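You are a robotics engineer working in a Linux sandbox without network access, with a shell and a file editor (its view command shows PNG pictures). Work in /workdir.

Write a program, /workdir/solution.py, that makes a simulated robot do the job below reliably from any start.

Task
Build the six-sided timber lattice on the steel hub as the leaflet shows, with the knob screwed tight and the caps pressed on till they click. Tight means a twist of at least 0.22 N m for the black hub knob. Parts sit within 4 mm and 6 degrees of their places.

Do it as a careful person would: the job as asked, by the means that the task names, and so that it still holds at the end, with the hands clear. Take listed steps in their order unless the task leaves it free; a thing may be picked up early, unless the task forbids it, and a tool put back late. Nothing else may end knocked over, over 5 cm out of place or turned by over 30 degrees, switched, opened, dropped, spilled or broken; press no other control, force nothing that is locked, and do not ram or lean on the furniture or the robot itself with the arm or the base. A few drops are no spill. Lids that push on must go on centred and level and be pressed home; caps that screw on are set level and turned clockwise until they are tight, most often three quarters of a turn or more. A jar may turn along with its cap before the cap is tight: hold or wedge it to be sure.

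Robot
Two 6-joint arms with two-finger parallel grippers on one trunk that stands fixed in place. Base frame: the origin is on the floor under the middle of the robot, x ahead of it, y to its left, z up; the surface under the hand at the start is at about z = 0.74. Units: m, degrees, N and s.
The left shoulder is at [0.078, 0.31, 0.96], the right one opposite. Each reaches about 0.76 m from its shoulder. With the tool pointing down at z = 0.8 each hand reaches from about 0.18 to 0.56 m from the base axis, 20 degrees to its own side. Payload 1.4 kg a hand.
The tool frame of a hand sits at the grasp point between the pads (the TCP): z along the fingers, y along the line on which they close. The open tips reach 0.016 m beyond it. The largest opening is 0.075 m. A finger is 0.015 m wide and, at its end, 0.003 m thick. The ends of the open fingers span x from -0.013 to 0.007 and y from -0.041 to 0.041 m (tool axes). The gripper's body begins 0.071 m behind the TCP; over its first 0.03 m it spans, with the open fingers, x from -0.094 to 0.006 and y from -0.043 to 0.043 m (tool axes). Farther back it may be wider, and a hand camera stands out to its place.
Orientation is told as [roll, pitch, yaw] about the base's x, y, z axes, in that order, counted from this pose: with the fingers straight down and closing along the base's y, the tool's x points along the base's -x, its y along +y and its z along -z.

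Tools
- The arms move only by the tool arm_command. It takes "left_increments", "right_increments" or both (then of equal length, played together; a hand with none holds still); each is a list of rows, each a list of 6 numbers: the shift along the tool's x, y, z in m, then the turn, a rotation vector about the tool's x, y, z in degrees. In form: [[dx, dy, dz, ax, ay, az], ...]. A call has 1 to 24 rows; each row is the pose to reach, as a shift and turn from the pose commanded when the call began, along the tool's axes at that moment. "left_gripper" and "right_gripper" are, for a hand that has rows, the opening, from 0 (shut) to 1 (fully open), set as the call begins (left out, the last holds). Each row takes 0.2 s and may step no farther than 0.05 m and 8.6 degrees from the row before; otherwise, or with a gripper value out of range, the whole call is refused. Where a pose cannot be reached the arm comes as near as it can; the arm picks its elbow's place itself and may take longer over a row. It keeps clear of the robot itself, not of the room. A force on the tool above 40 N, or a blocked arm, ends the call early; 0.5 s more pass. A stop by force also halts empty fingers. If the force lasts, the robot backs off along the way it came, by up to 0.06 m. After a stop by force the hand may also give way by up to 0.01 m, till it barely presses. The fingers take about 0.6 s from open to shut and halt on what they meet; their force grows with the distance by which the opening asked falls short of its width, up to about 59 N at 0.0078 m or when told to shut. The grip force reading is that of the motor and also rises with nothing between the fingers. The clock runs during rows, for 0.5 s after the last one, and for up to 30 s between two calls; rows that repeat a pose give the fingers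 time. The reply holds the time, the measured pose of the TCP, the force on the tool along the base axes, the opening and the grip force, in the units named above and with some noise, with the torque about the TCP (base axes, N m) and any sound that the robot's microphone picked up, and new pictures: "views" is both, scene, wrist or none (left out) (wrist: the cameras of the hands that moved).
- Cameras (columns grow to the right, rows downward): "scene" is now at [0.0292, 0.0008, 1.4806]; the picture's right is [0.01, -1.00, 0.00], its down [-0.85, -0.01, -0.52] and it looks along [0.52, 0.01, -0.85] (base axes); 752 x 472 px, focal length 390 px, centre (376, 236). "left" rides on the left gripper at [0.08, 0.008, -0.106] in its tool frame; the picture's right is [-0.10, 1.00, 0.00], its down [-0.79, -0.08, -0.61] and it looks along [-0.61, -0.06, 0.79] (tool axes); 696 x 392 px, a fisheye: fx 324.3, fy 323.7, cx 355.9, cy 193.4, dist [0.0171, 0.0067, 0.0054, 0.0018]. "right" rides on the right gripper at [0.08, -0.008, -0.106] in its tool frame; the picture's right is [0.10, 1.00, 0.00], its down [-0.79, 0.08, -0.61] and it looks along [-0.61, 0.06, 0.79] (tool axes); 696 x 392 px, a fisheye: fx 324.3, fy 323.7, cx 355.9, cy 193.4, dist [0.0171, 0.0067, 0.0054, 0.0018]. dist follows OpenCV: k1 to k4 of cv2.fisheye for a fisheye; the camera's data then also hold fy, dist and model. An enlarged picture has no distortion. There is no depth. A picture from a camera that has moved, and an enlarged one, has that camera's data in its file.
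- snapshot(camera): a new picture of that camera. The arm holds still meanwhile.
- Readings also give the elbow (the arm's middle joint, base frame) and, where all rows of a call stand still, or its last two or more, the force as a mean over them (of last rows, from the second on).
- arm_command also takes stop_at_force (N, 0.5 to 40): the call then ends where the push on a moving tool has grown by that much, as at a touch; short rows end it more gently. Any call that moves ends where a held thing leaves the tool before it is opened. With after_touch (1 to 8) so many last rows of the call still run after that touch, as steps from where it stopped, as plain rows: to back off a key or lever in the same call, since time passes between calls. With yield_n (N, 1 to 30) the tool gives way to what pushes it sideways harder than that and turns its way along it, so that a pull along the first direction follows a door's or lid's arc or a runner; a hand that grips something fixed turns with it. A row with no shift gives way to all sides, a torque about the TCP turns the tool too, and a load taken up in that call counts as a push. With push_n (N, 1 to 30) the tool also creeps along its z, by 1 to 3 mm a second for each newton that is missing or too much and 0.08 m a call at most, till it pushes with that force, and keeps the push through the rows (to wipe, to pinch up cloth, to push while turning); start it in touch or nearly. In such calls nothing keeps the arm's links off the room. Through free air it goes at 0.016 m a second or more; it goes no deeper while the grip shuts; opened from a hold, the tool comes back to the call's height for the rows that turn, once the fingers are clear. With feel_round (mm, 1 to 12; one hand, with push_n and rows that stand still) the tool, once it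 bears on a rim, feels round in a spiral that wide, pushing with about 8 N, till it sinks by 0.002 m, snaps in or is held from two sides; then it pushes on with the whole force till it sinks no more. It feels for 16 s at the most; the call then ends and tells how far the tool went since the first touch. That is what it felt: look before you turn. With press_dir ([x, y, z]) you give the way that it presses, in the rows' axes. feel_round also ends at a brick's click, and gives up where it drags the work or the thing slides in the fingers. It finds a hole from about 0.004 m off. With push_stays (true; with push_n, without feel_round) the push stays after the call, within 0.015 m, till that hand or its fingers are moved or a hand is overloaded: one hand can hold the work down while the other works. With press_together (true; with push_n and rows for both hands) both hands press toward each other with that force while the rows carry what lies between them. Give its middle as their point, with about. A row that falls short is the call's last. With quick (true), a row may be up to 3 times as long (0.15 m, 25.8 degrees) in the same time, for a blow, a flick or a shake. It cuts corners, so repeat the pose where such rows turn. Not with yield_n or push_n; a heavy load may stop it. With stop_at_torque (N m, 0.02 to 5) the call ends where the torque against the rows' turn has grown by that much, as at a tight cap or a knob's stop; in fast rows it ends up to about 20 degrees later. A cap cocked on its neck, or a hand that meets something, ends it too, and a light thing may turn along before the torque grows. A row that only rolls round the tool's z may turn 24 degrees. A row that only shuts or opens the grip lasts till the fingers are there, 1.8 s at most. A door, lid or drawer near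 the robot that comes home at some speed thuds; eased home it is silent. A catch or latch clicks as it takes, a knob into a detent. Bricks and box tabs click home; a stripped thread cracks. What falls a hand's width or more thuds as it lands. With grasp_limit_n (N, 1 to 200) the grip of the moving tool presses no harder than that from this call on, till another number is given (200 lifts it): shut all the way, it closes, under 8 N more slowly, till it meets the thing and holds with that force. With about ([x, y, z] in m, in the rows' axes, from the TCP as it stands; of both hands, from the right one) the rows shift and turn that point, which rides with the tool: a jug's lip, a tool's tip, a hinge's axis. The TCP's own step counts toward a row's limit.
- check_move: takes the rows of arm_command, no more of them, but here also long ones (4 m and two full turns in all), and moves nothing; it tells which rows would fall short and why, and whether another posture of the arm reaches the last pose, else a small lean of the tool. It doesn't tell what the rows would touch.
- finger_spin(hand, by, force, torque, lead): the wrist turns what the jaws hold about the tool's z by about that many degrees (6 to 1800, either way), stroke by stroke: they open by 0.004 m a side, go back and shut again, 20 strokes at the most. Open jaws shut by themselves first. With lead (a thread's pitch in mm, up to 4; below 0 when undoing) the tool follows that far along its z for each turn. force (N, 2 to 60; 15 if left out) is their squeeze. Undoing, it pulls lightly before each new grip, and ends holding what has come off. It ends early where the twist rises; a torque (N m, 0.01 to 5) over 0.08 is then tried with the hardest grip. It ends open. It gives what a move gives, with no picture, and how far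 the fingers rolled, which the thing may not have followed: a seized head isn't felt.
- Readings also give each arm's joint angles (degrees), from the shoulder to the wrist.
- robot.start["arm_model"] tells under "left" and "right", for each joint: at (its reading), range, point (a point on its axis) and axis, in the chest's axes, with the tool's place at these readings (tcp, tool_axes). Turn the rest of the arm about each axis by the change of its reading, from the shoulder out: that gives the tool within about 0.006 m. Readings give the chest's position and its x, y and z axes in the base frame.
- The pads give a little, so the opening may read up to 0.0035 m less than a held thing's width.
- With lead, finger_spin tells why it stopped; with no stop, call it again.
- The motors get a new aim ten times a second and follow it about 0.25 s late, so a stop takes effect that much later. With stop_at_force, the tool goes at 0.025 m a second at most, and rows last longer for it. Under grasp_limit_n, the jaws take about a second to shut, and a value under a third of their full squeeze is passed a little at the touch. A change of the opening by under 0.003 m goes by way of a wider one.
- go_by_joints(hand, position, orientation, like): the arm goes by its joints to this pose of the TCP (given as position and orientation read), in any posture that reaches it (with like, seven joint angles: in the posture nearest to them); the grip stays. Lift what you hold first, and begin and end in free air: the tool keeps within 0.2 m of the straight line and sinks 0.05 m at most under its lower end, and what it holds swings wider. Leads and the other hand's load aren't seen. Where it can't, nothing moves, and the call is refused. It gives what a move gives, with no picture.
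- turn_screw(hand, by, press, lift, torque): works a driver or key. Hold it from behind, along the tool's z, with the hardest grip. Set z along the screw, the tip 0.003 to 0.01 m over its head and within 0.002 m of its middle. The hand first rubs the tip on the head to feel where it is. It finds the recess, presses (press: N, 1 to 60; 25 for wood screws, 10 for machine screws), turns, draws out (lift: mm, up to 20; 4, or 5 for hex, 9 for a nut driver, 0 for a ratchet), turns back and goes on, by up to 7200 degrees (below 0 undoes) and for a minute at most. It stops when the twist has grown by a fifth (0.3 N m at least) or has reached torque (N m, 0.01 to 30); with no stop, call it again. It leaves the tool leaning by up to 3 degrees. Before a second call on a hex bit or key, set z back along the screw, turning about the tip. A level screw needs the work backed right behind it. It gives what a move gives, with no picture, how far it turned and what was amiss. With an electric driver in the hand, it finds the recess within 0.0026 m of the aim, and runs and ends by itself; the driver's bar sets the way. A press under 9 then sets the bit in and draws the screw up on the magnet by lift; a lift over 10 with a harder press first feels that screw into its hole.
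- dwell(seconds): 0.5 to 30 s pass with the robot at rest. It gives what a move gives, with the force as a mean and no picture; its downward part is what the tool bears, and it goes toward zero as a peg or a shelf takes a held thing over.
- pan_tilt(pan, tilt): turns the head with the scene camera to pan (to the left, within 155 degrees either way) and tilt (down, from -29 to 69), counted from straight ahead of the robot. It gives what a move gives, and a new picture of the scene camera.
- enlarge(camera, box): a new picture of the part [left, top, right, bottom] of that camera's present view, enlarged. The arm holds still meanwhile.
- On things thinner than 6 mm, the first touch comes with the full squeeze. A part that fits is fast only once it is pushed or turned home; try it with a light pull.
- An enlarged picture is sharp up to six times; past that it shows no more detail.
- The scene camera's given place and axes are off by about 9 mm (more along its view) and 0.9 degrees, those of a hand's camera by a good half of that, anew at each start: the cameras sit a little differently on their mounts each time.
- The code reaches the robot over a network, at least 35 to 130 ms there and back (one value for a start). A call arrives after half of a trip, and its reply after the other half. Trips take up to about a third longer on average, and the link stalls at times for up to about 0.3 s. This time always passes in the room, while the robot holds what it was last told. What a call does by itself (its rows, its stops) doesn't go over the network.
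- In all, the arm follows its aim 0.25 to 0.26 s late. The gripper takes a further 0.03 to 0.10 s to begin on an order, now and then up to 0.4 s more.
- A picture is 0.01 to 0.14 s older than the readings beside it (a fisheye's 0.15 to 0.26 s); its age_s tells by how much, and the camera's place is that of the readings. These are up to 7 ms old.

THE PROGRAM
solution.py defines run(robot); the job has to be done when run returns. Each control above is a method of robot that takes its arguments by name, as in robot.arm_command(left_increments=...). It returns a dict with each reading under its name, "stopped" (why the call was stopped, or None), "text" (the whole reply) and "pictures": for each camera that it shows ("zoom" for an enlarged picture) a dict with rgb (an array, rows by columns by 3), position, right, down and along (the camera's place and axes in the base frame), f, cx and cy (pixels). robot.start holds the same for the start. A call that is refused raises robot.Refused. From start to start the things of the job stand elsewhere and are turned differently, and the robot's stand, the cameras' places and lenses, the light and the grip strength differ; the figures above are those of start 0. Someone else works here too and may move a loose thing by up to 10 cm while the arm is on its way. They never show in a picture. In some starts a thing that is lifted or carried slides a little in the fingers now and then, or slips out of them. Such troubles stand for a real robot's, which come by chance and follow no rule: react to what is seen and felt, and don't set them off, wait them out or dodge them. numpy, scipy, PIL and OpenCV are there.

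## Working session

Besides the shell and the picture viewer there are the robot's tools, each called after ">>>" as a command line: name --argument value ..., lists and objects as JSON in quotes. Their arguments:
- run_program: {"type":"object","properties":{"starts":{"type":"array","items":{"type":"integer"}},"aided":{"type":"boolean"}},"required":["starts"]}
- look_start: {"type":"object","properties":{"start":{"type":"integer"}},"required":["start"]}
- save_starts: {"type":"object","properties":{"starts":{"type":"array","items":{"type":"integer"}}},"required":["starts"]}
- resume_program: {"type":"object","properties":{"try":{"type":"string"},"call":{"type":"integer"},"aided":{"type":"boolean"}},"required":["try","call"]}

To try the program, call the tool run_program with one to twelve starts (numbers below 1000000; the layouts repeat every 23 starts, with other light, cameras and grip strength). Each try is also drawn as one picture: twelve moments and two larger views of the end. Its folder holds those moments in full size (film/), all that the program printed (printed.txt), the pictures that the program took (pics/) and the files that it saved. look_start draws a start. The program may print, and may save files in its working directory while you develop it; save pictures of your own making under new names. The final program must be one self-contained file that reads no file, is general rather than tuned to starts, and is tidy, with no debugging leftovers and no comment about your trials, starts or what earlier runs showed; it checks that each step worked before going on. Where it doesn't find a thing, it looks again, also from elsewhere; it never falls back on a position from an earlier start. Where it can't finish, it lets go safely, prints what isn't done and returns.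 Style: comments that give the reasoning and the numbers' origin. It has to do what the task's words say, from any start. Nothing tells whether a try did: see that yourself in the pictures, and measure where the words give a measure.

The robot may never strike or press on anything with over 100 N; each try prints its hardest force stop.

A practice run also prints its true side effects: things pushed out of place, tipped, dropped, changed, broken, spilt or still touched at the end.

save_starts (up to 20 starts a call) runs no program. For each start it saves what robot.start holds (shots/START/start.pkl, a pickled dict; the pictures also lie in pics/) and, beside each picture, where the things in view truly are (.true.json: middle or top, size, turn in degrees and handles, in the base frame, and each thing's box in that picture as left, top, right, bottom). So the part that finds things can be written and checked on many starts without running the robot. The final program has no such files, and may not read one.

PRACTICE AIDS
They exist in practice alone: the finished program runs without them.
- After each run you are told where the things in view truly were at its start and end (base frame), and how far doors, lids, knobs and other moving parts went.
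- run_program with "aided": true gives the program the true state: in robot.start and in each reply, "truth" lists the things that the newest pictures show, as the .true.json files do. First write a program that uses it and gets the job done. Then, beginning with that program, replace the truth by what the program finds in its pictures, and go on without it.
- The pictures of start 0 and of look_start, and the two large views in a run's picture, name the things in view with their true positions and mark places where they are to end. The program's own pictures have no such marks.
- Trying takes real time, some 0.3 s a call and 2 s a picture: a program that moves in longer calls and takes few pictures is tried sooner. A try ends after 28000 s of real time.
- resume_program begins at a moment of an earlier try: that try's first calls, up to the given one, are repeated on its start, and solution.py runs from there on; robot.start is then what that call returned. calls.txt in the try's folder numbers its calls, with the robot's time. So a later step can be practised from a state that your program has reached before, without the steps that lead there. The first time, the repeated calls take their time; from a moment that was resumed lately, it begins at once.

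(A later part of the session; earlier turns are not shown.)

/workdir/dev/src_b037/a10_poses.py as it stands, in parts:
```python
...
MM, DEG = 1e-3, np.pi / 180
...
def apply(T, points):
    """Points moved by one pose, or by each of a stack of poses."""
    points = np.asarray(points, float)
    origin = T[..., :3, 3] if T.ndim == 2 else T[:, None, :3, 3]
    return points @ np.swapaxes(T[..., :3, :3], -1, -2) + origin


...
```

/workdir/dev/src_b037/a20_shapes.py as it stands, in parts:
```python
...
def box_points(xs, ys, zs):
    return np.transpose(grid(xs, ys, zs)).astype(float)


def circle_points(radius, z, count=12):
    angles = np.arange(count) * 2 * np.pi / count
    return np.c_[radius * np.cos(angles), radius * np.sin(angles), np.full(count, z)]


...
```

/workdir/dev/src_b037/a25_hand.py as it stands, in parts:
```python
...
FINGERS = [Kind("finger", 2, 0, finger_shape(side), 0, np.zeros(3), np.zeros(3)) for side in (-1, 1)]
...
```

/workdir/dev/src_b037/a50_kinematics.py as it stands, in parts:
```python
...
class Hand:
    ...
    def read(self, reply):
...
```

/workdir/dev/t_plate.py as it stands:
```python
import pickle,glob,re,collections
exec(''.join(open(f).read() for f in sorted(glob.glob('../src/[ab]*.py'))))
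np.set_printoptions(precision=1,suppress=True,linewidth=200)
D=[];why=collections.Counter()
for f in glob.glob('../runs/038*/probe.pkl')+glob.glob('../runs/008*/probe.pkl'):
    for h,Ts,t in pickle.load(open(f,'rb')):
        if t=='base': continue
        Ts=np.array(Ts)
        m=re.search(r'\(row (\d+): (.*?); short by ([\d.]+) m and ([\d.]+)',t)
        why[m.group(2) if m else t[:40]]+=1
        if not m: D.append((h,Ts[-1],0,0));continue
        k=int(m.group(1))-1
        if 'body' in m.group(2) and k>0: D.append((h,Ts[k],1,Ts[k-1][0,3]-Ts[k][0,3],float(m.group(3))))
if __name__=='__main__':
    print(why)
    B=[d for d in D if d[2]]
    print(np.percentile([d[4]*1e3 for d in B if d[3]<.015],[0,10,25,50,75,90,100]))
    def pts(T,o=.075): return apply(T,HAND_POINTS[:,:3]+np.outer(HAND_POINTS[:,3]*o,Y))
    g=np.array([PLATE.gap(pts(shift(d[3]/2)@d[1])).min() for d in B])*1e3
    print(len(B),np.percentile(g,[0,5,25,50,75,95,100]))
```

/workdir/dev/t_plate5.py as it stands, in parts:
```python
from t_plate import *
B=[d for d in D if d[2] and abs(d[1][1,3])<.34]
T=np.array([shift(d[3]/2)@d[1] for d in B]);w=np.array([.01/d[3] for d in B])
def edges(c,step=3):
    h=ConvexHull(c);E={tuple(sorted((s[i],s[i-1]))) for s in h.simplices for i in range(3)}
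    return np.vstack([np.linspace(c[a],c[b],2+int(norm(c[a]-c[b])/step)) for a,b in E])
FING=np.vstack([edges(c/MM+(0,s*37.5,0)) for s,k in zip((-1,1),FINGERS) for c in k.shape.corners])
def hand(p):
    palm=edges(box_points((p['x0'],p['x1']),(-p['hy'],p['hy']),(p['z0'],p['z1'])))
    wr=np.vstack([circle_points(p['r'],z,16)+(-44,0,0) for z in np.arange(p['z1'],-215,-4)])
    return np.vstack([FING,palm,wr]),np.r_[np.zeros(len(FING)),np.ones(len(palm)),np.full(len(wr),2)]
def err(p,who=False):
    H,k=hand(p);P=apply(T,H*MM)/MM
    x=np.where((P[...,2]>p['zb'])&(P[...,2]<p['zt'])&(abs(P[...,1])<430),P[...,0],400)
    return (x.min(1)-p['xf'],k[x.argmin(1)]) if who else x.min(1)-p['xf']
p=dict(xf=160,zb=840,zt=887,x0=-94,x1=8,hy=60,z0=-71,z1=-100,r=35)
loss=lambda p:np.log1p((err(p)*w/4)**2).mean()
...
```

```bash
cd /workdir/dev; cat > t_plate6.py <<'E'
exec(open('t_plate5.py').read().split('best=loss')[0])
for zb in (600,760,790,820,850,865):
    p['zb']=zb;e,k=err(p,1);print(zb,'%.2f'%loss(p),np.percentile(e,[0,1,5,25,50,75,90,95,99,100]))
p['zb']=600;best=loss(p)
for st in (8,4,4,2,2):
    for k in p:
        for s in (st,-st):
            for _ in range(2):
                q=dict(p);q[k]+=s;l=loss(q)
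                if l<best-1e-4: p,best=q,l
                else: break
print(p,best)
for zb in (600,740,760,775,790,805,820):
    q=dict(p,zb=zb);e,k=err(q,1);print(zb,'%.3f'%loss(q),np.percentile(e,[0,1,5,25,50,75,90,95,99,100]))
e,k=err(p,1)
for i in np.r_[np.argsort(-e)[:60:5],np.argsort(e)[:40:3]]: print('%.0f'%e[i],k[i],T[i][:3,3]*1e3,T[i][:3,2],T[i][:3,0])
E
time OMP_NUM_THREADS=1 python3 t_plate6.py 2>&1 | head -50
```

```text
600 1.92 [-119.2  -70.8  -35.7  -14.4   -4.2    3.5   37.8   64.7   86.3  109.4]
760 1.91 [-119.2  -70.8  -35.7  -14.3   -4.1    3.5   37.8   64.7   86.3  109.4]
790 1.86 [-119.2  -70.8  -35.7  -14.2   -3.1    3.7   37.8   64.7   86.3  109.4]
820 1.91 [-119.2  -70.8  -35.7  -14.    -2.7    5.3   37.8   64.8   87.2  109.4]
850 2.09 [-119.2  -70.8  -35.7  -13.6   -1.9    9.3   40.3   70.2   89.   109.4]
865 2.55 [-119.2  -70.8  -35.4  -12.3    1.7   28.    53.5   78.8   97.4  112.7]
{'xf': 156, 'zb': 600, 'zt': 885, 'x0': -66, 'x1': 16, 'hy': 54, 'z0': -61, 'z1': -112, 'r': 15} 1.8255860132921813
600 1.826 [-113.5  -65.2  -30.   -10.4   -1.2    7.5   42.1   63.8   87.2  244. ]
740 1.826 [-113.5  -65.2  -30.   -10.4   -1.2    7.5   42.1   63.8   87.2  244. ]
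760 1.816 [-113.5  -65.2  -30.   -10.3   -1.     7.5   42.1   63.8   87.2  244. ]
775 1.803 [-113.5  -65.2  -30.   -10.2   -0.8    7.5   42.1   63.8   87.2  244. ]
790 1.801 [-113.5  -65.2  -30.   -10.     0.4    7.7   42.1   63.8   87.2  244. ]
805 1.843 [-113.5  -65.2  -30.   -10.     0.7    8.1   42.1   63.8   87.2  244. ]
820 1.892 [-113.5  -65.2  -30.   -10.     0.9    9.3   42.1   63.8   87.2  244. ]
244 0.0 [205. 171. 900.] [ 0.6 -0.6 -0.5] [-0.3  0.4 -0.8]
91 0.0 [ 255.  -279.8  900. ] [ 0.6 -0.2 -0.8] [-0.7  0.2 -0.6]
87 1.0 [ 310.  -244.1  800. ] [ 0.5 -0.  -0.9] [-0.9  0.  -0.5]
82 1.0 [285.  259.8 755. ] [ 0.2  0.3 -0.9] [-1.   0.2 -0.2]
80 1.0 [295.   82.4 770. ] [ 0.3 -0.2 -0.9] [-0.9  0.2 -0.3]
75 1.0 [315.  -56.6 820. ] [ 0.7 -0.1 -0.7] [-0.7  0.1 -0.7]
72 1.0 [315.  -83.2 770. ] [ 0.6 -0.3 -0.8] [-0.8  0.  -0.6]
67 1.0 [ 295.  -289.7  790. ] [ 0.4  0.5 -0.8] [-0.9  0.5 -0.1]
66 1.0 [315.  -90.8 755. ] [ 0.7  0.  -0.7] [-0.7 -0.  -0.7]
64 1.0 [305.   73.4 755. ] [ 0.5  0.  -0.9] [-0.8 -0.3 -0.5]
62 1.0 [285.  223.8 770. ] [ 0.2  0.1 -1. ] [-0.8 -0.5 -0.3]
56 1.0 [235.  -79.1 755. ] [-0.  -0.1 -1. ] [-1.   0.2  0. ]
-114 0.0 [105.  175.4 900. ] [ 0.5  0.5 -0.7] [-0.3  0.9  0.4]
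-82 0.0 [125.  -86.7 900. ] [ 0.4 -0.2 -0.9] [0.9 0.4 0.3]
-76 0.0 [ 90.    3.9 900. ] [ 0.1  0.  -1. ] [-1.  -0.1 -0.1]
-65 0.0 [ 110. -205.  900.] [ 0.  0. -1.] [-0.9  0.3  0. ]
-54 0.0 [145.  338.2 860. ] [-0.4  0.  -0.9] [-0. -1. -0.]
-49 0.0 [145.  185.4 900. ] [ 0.2 -0.6 -0.8] [ 0.6  0.7 -0.4]
-47 0.0 [190.   46.2 850. ] [ 0.  0. -1.] [ 0.8 -0.6  0. ]
-45 0.0 [235.  -38.2 860. ] [ 0.4 -0.4 -0.8] [0.7 0.7 0. ]
-43 0.0 [235.  215.3 860. ] [ 0.2  0.6 -0.8] [0.8 0.3 0.5]
-40 0.0 [ 145.  -202.4  900. ] [ 0.  0. -1.] [-0.8  0.6  0. ]
-37 0.0 [130.  225.9 900. ] [ 0.  0. -1.] [-1.  -0.1  0. ]
-36 0.0 [ 150.  -301.6  900. ] [-0.3  0.3 -0.9] [-0.7  0.6  0.4]
-34 0.0 [145.  261.5 900. ] [-0.1 -0.1 -1. ] [-0.9 -0.4  0.1]
-32 0.0 [155.  105.4 860. ] [-0.2 -0.3 -0.9] [-0.8  0.6  0. ]
real	0m6.041s
user	0m5.206s
sys	0m0.811s
```

```bash
cd /workdir/dev; cat > t_plate7.py <<'E'
exec(open('t_plate5.py').read().split('def hand')[0])
def hand(p):
    palm=edges(box_points((p['x0'],p['x1']),(-p['hy'],p['hy']),(p['z0'],p['z1'])))
    wr=np.vstack([circle_points(p['r'],z,16)+(-44,0,0) for z in np.arange(p['z1'],-215,-6)])
    cam=edges(box_points((p['c0'],p['c1']),(-p['cy'],p['cy']),(p['cz0'],p['cz1'])))
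    return np.vstack([FING,palm,wr,cam]),np.r_[np.zeros(len(FING)),np.ones(len(palm)),np.full(len(wr),2),np.full(len(cam),3)]
def err(p,who=False):
    H,k=hand(p);P=apply(T,H*MM)/MM
    x=np.where((P[...,2]>p['zb'])&(P[...,2]<p['zt'])&(abs(P[...,1])<430),P[...,0],400)
    return (x.min(1)-p['xf'],k[x.argmin(1)]) if who else x.min(1)-p['xf']
loss=lambda p:np.log1p((err(p)*w/4)**2).mean()
p=dict(xf=160,zb=700,zt=887,x0=-94,x1=8,hy=60,z0=-61,z1=-100,r=35,c0=64,c1=96,cy=26,cz0=-96,cz1=-130)
for zt in range(820,900,10): print(zt,[round(loss(dict(p,zt=zt,zb=zb)),2) for zb in (600,780,800,815)])
p['zt']=min(range(820,900,5),key=lambda z:loss(dict(p,zt=z)));best=loss(p)
for st in (8,4,4,2,2):
    for k in p:
        for s in (st,-st):
            for _ in range(2):
                q=dict(p);q[k]+=s
                try: l=loss(q)
                except Exception: break
                if l<best-1e-4: p,best=q,l
                else: break
print(p,best)
for zb in (600,760,775,790,805,820,835):
    q=dict(p,zb=zb);e,k=err(q,1);print(zb,'%.3f'%loss(q),np.percentile(e,[0,1,5,25,50,75,90,95,99,100]))
e,k=err(p,1)
for i in np.r_[np.argsort(-e)[:80:5],np.argsort(e)[:40:5]]: print('%.0f'%e[i],k[i],T[i][:3,3]*1e3,T[i][:3,2],T[i][:3,0])
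E
time OMP_NUM_THREADS=1 python3 t_plate7.py 2>&1 | head -50
```

```text
820 [np.float64(3.41), np.float64(3.35), np.float64(3.36), np.float64(3.4)]
830 [np.float64(3.03), np.float64(2.97), np.float64(2.98), np.float64(3.02)]
840 [np.float64(2.28), np.float64(2.22), np.float64(2.22), np.float64(2.26)]
850 [np.float64(1.77), np.float64(1.71), np.float64(1.71), np.float64(1.74)]
860 [np.float64(1.9), np.float64(1.85), np.float64(1.84), np.float64(1.87)]
870 [np.float64(2.24), np.float64(2.21), np.float64(2.2), np.float64(2.23)]
880 [np.float64(2.42), np.float64(2.39), np.float64(2.38), np.float64(2.41)]
890 [np.float64(2.37), np.float64(2.35), np.float64(2.34), np.float64(2.36)]
{'xf': 162, 'zb': 700, 'zt': 856, 'x0': -78, 'x1': -8, 'hy': 44, 'z0': -61, 'z1': -88, 'r': 29, 'c0': 64, 'c1': 94, 'cy': 6, 'cz0': -104, 'cz1': -130} 1.615606769352169
600 1.616 [-36.9 -27.2 -20.6  -8.9  -1.3   3.6  42.6 238.  238.  238. ]
760 1.600 [-30.8 -26.9 -20.1  -8.7  -1.3   3.6  42.6 238.  238.  238. ]
775 1.564 [-30.8 -25.1 -19.2  -8.   -1.2   3.6  42.6 238.  238.  238. ]
790 1.509 [-30.8 -25.1 -18.6  -6.   -0.7   3.8  42.6 238.  238.  238. ]
805 1.541 [-30.8 -25.1 -18.5  -5.2  -0.    4.6  46.9 238.  238.  238. ]
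820 1.688 [-30.8 -25.1 -18.5  -5.1   0.7   8.   55.5 238.  238.  238. ]
835 2.055 [-30.  -24.5 -17.1  -3.7   3.   19.3  76.6 238.  238.  238. ]
238 0.0 [ 150.  -316.4  900. ] [ 0.  0. -1.] [-0.9 -0.5  0. ]
238 0.0 [190.  232.7 900. ] [ 0.  0. -1.] [-0.9  0.4  0. ]
238 0.0 [ 175.  -197.3  900. ] [ 0.  0. -1.] [-0.7 -0.7  0. ]
238 0.0 [170.  279.7 900. ] [ 0.  0. -1.] [-0.3 -1.   0. ]
238 0.0 [ 145.  -202.4  900. ] [ 0.  0. -1.] [-0.8  0.6  0. ]
238 0.0 [ 250.  -337.8  900. ] [ 0.3 -0.1 -1. ] [-0.9  0.3 -0.3]
238 0.0 [ 105.  -157.4  900. ] [-0.1  0.8 -0.6] [ 0.1 -0.6 -0.8]
238 0.0 [205. 171. 900.] [ 0.6 -0.6 -0.5] [-0.3  0.4 -0.8]
238 0.0 [ 195.  -305.1  900. ] [ 0.  0. -1.] [0.3 1.  0. ]
238 0.0 [235.  327.6 900. ] [ 0.7  0.1 -0.7] [0.1 1.  0.3]
238 0.0 [ 175.  -319.8  900. ] [ 0.1  0.8 -0.6] [-0.6 -0.4 -0.7]
238 0.0 [175. 241. 900.] [ 0.1  0.2 -1. ] [-0.4 -0.9 -0.2]
238 0.0 [ 210.  -246.2  900. ] [ 0.3  0.3 -0.9] [-0.7 -0.6 -0.4]
238 0.0 [150.  261.4 900. ] [ 0.  0. -1.] [-0.8 -0.7  0. ]
238 0.0 [205. 301. 900.] [-0.1 -0.2 -1. ] [ 0.4  0.9 -0.2]
238 0.0 [215.  301.8 900. ] [ 0.2  0.3 -0.9] [ 0.2 -0.9 -0.2]
-37 3.0 [275.  -22.7 755. ] [ 0.8 -0.3 -0.6] [-0.5  0.2 -0.8]
-30 3.0 [ 255.  -304.5  755. ] [ 0.4 -0.7 -0.6] [-0.8  0.1 -0.6]
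-27 0.0 [190.  217.3 800. ] [ 0.  0. -1.] [-0.5  0.8  0. ]
-25 0.0 [190.  241.6 800. ] [-0.1  0.4 -0.9] [-0.3  0.9  0.4]
-24 0.0 [ 210.  -254.9  800. ] [ 0.2  0.5 -0.8] [-0.3 -0.8 -0.6]
-24 0.0 [ 190.  -265.9  800. ] [ 0.  0. -1.] [-0.6 -0.8  0. ]
-22 0.0 [210.    6.8 757. ] [ 0.  0. -1.] [ 0.1 -1.   0. ]
-22 3.0 [295.   57.5 755. ] [ 0.7  0.4 -0.7] [-0.7  0.1 -0.7]
real	0m10.372s
user	0m8.732s
sys	0m1.527s
```

```bash
cd /workdir/dev; cat > t_plate8.py <<'E'
exec(open('t_plate5.py').read().split('FING=')[0].replace(' and abs(d[1][1,3])<.34',''))
def fing(o): return np.vstack([edges(c/MM+(0,s*o/2,0),5) for s,k in zip((-1,1),FINGERS) for c in k.shape.corners])
FG={75:fing(75),30:fing(30)}
def hand(p,o):
    palm=edges(box_points((p['x0'],p['x1']),(-p['hy'],p['hy']),(p['z0'],p['z1'])),5)
    wr=np.vstack([circle_points(p['r'],z,16)+(-44,0,0) for z in np.arange(p['z1'],-215,-8)])
    cam=edges(box_points((p['c0'],p['c1']),(-p['cy'],p['cy']),(p['cz0'],p['cz1'])),5)
    return np.vstack([FG[o],palm,wr,cam]),np.r_[np.zeros(len(FG[o])),np.ones(len(palm)),np.full(len(wr),2),np.full(len(cam),3)]
def err(p,who=False):
    e=np.zeros(len(T));kk=e.copy()
    for o,m in((75,w>.9),(30,w<.9)):
        H,k=hand(p,o);P=apply(T[m],H*MM)/MM;x,y,z=P[...,0],abs(P[...,1]),P[...,2]
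        a=np.where((z>p['zb'])&(z<p['zt'])&(y<p['hw']),x-p['xf'],200)
        h=p['fr']**2-(y-300)**2
        b=np.where((h>0)&(z>850)&(z<p['ft']),x-60-np.sqrt(abs(h)),200)
        d=np.c_[a,b];e[m]=d.min(1);kk[m]=np.r_[k,k+10][d.argmin(1)]
    return (e,kk) if who else e
loss=lambda p:np.log1p((err(p)*w/4)**2).mean()
p=dict(xf=160,zb=795,zt=855,hw=430,fr=50,ft=1000,x0=-90,x1=8,hy=50,z0=-61,z1=-100,r=35,c0=64,c1=96,cy=16,cz0=-100,cz1=-130)
best=loss(p)
for st in (16,8,4,4,2,2):
    for k in p:
        for s in (st,-st):
            for _ in range(2):
                q=dict(p);q[k]+=s
                try: l=loss(q)
                except Exception: break
                if l<best-1e-3: p,best=q,l
                else: break
print(p,best)
for zb in (600,775,790,805,820):
    q=dict(p,zb=zb);e,k=err(q,1);print(zb,'%.3f'%loss(q),np.percentile(e,[0,1,5,25,50,75,90,95,99,100]))
e,k=err(p,1);print(np.bincount(k.astype(int)))
for i in np.r_[np.argsort(-e)[:80:5],np.argsort(e)[:40:8]]: print('%.0f'%e[i],k[i],T[i][:3,3]*1e3,T[i][:3,2],T[i][:3,0])
E
time OMP_NUM_THREADS=1 python3 t_plate8.py 2>&1 | head -50
```

```text
{'xf': 162, 'zb': 797, 'zt': 857, 'hw': 436, 'fr': 62, 'ft': 1022, 'x0': -74, 'x1': 2, 'hy': 46, 'z0': -37, 'z1': -84, 'r': 31, 'c0': 32, 'c1': 94, 'cy': 8, 'cz0': -104, 'cz1': -130} 0.7782467754770708
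600 0.899 [-65.3 -27.  -16.   -4.9  -0.1   4.1   8.2  11.6 200.  200. ]
775 0.853 [-65.3 -22.8 -14.8  -4.6   0.1   4.1   8.2  11.6 200.  200. ]
790 0.795 [-65.3 -22.6 -12.3  -4.1   0.3   4.1   8.2  11.6 200.  200. ]
805 0.805 [-65.3 -22.6 -12.2  -3.4   1.    4.6   8.7  12.1 200.  200. ]
820 0.949 [-65.3 -21.8 -12.2  -3.    1.5   5.9  11.2  18.4 200.  200. ]
[728 172   9 133   0   0   0   0   0   0  38  17   8 124]
200 0.0 [ 90.    3.9 900. ] [ 0.  0. -1.] [-1.   0.2  0. ]
200 0.0 [155.  -56.9 900. ] [ 0.8  0.3 -0.4] [-0.  -0.7 -0.7]
200 0.0 [ 90.  463.3 850. ] [ 0.  0. -1.] [-0.2 -1.   0. ]
200 0.0 [125.  -86.7 900. ] [ 0.4 -0.2 -0.9] [0.9 0.4 0.3]
25 13.0 [210.  237.7 850. ] [ 0.  0. -1.] [-1.  0.  0.]
21 0.0 [215.  125.1 860. ] [ 0.5 -0.4 -0.8] [-0.6  0.5 -0.7]
20 13.0 [205.  227.7 755. ] [ 0.  0. -1.] [-1.   0.2  0. ]
18 3.0 [170. 530. 757.] [-0.   0.2 -1. ] [ 0.2 -1.  -0.2]
16 13.0 [215.  273.1 860. ] [ 0.  0. -1.] [-1.  -0.2  0. ]
14 3.0 [ 205.  -489.9  755. ] [ 0.  -0.1 -1. ] [-0.2  1.  -0.1]
13 0.0 [ 190.  -269.4  850. ] [ 0.  0. -1.] [-0.9  0.4  0. ]
12 3.0 [ 275.  -235.1  755. ] [ 0.1  0.5 -0.9] [-1.   0.2  0.1]
12 13.0 [235.  230.4 860. ] [ 0.2  0.  -1. ] [-0.9  0.3 -0.2]
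11 0.0 [185.  514.5 790. ] [ 0.1 -0.2 -1. ] [-0.5  0.8 -0.2]
11 3.0 [315.  -78.7 820. ] [ 0.6  0.1 -0.8] [-0.8 -0.1 -0.6]
11 10.0 [165.  376.9 900. ] [-0.1 -0.  -1. ] [-0.5  0.9  0. ]
-65 13.0 [130.  341.4 900. ] [ 0.  0. -1.] [-1.   0.1  0. ]
-25 13.0 [ 150.  -261.9  900. ] [ 0.  0. -1.] [-1.   0.3  0. ]
-20 13.0 [ 150.  -316.4  900. ] [ 0.  0. -1.] [-0.9 -0.5  0. ]
-18 13.0 [ 145.  -409.3  860. ] [ 0.  0. -1.] [-0.9  0.5  0. ]
-17 10.0 [ 135. -437.  900.] [-0.1 -0.5 -0.9] [-0.2 -0.8  0.5]
real	0m16.752s
user	0m14.332s
sys	0m2.101s
```

```bash
cd /workdir; cat dev/ed.py; cat dev/t_rand.py; cat dev/fake.py | head -90; grep -n "PLATE\|shift(z=0.0[0-9]*) @" src/*.py | cut -c1-150; cat dev/mk.sh
```

```text
def sub(f,a,b):
    f='/workdir/'+f;s=open(f).read();assert s.count(a)==1,(f,a[:60],s.count(a));open(f,'w').write(s.replace(a,b))
def cut(f,a,b,new):
    f='/workdir/'+f;s=open(f).read();assert s.count(a)==1,(f,a,s.count(a));i=s.index(a);j=s.index(b,i+1) if b else len(s);open(f,'w').write(s[:i]+new+s[j:])
import sys;_args=sys.argv[1:];sys.argv=['x','none']
exec(open('t_plan.py').read())
BOX={'hub':(.09,.37,-.12,.1),'spoke':(.05,.56,-.05,.55),'knob':(.08,.39,-.52,-.15),'lath':(.05,.5,-.52,.05),'cap':(.04,.52,0,.55)}
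LIM={'hub':.62,'spoke':.77,'knob':.56,'lath':.69,'cap':.67}
def layout(seed):
    r=np.random.default_rng(seed);job,f0=first(int(r.integers(12)));f=np.array([r.uniform(.18,.29),r.uniform(-.13,.22)])
    job.bench=Moved(job.bench,f-f0);done=[]
    for p in sorted(job.parts,key=lambda p:['hub','lath','spoke','knob','cap'].index(p.kind.name)):
        a,b,c,d=BOX[p.kind.name]
        for _ in range(5000):
            dep=r.uniform(a,b);T=flat(f[0]+dep,f[1]+r.uniform(c,d),r.uniform(0,2*np.pi),TABLE)
            if dep>.42 and r.random()<.5: continue
            pts=apply(T,p.kind.shape.points)
            if min(norm(T[:2,3]-x.linkage.base[:2]) for x in job.arms)>LIM[p.kind.name] or job.bench.inside(pts[:,:2]).min()<.015: continue
            de,be=job.bench.behind_leaflet(pts[:,:2])
            if np.maximum(-de,-be).min()<.04: continue
            if Room(job.bench,job.arms,done).part_gaps(pts).min()>.018: break
        p.put(T,None);done.append(p)
    job.site=None;return job
def draw(job,f='/tmp/m.png'):
    im=np.full((700,1000,3),255,np.uint8);px=lambda p:(int(500-p[1]*650),int(690-p[0]*650))
    col={'hub':(0,0,0),'spoke':(0,50,130),'knob':(255,0,0),'lath':(0,200,200),'cap':(0,0,255)}
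    cv2.polylines(im,[np.array([px(p) for p in job.bench.corners()])],True,(200,100,0))
    b=job.bench.b;ends=b.picture.ground(b.eye(),b.foot_pixels)[:,:2]+job.bench.d;cv2.line(im,px(ends[0]),px(ends[1]),(0,150,0),2)
    for a in job.arms: cv2.circle(im,px(a.linkage.base),4,(0,0,0),-1)
    for i,p in enumerate(job.parts):
        cv2.fillPoly(im,[cv2.convexHull(np.array([px(q) for q in apply(p.pose,p.kind.shape.points)]))],col[p.kind.name]);cv2.putText(im,str(i),px(p.pose[:2,3]),0,.5,(255,0,255),2)
    cv2.imwrite(f,im)
if _args and _args[0]!='none':
    for s in _args: play(layout(int(s)),'R'+s)
from st import *
import random
from st import _G
class Fake:
    class Refused(Exception): pass
    def __init__(s,job,p): s.job=job;s.start=start(0);s.cmd={a.name:a.reading for a in job.arms};s.op={a.name:a.opening for a in job.arms};s.t=0;s.p=p;s.turned=0
    def arm_command(s,**k):
        r={'stopped':None,'text':'','time':s.t,'pictures':{}}
        for a in s.job.arms:
            h=a.name;rows=k.get(h+'_increments');T=a.reading
            if rows:
                assert len(rows)<=24;s.t+=.5+.2*len(rows)
                s.cmd[h]=a.command@stepped(np.array(rows[-1])*spread(1000,1));T=s.cmd[h]
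                if _G.get('tw') is not None or _G.get('pr'): T=_G.get('want',T)
                if h+'_gripper' in k: s.op[h]=k[h+'_gripper']*.075 or (s.job.move.width if s.job.move and s.op[h]>0 else 0)
                if a.held and not a.held.seat and random.random()<s.p:
                    r['stopped']='fake';s.op[h]*=random.random()<.5
                if a.held and a.held.kind is CAP and _G.get('pr'): r['text']='heard: snap'
            j=np.zeros(7);j[a.linkage.used]=a.linkage.angles(T)/DEG
            r.update({h+'_joint angles':j,h+'_orientation':Rotation.from_matrix(T[:3,:3]@FINGERS_DOWN).as_euler('xyz',degrees=True),h+'_position':T[:3,3],h+'_opening':s.op[h],h+'_wrist_force':np.zeros(3),h+'_torque':np.array([0,0,.4])})
        return r
_aim=Arm.aim
def aim(s,reading,lead=0.,push=0.): _G['want']=reading;return _aim(s,reading,lead,push)
Arm.aim=aim
_pr=Arm.press
def press(s,*a,**k):
    _G['pr']=1
    try: return _pr(s,*a,**k)
    finally: _G['pr']=0
Arm.press=press
class S0:
    def lacks(s,p): return False
def see(self,arm,reply=None):
    self.sight=S0()
    k=self.parts[7]
    if k.seat and k.parent is self.hub: k.anchor=shift(z=-.6*MM)@k.anchor
    return {p:1 for p in self.known()}
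Workshop.see=see
def survey(self):
    for a in self.arms: self.park(a)
    for p in self.missing(): p.put(flat(*p.pose[:2,3],heading(p.pose),TABLE),None);p.known=True
    return []
Workshop.survey=survey
dump=lambda *a:None
import lib;lib.dump=dump
def main(s,p):
    B,arms,parts,bench=offline_state(s);R=FakeRobot();R.start=start(s);job=Job(R)
    job.belief.x,job.belief.P=B.x,B.P;bench.camera=job.head;job.bench=bench
    for a,b in zip(job.parts,parts): a.anchor=b.anchor;a.known=True
    for a in job.arms: a.calibrated=True
    job.robot=Fake(job,p);whole(job)
if __name__ in('__main__','lib'):
    import st;st.dump=dump
    random.seed(1);main(int(sys.argv[1]),float(sys.argv[2]))
src/a70_room.py:2:PLATE = block_shape(-0.2, 0.165, 0.44, 0.6, 0.87)   # on which the arms stand, as check_move shows it
src/a70_room.py:20:        plate = PLATE.gap(points) / 3
src/a80_grasps.py:167:        least = np.minimum(room[fit], arm.reach(shift(z=0.03) @ tools[fit])[1])
src/b10_eyes.py:48:        return {self.plate: PLATE} | {arm: PALM for arm in self.arms} | fingers
src/b20_job.py:34:            view = shift(z=0.03) @ part.pose @ move.grasp
src/b20_job.py:92:        arm.go(shift(z=0.015) @ tool, shift(z=-1.5 * MM) @ tool, step=8 * MM, free=False)
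src/b20_job.py:95:        arm.go(shift(z=0.03) @ arm.pose, wait=0)
src/b20_job.py:186:        arm.travel(shift(z=0.015) @ above @ tool, self.room(), wait=0)
src/b20_job.py:234:        arm.go(shift(z=0.03) @ arm.pose, wait=0)
#!/bin/sh
cd /workdir; cat src/a*.py src/b*.py dev/harness.py ${1:-dev/main.py} > solution.py; python3 -m pyflakes solution.py 2>/dev/null | head; python3 -c "compile(open('solution.py').read(),'s','exec')"
```

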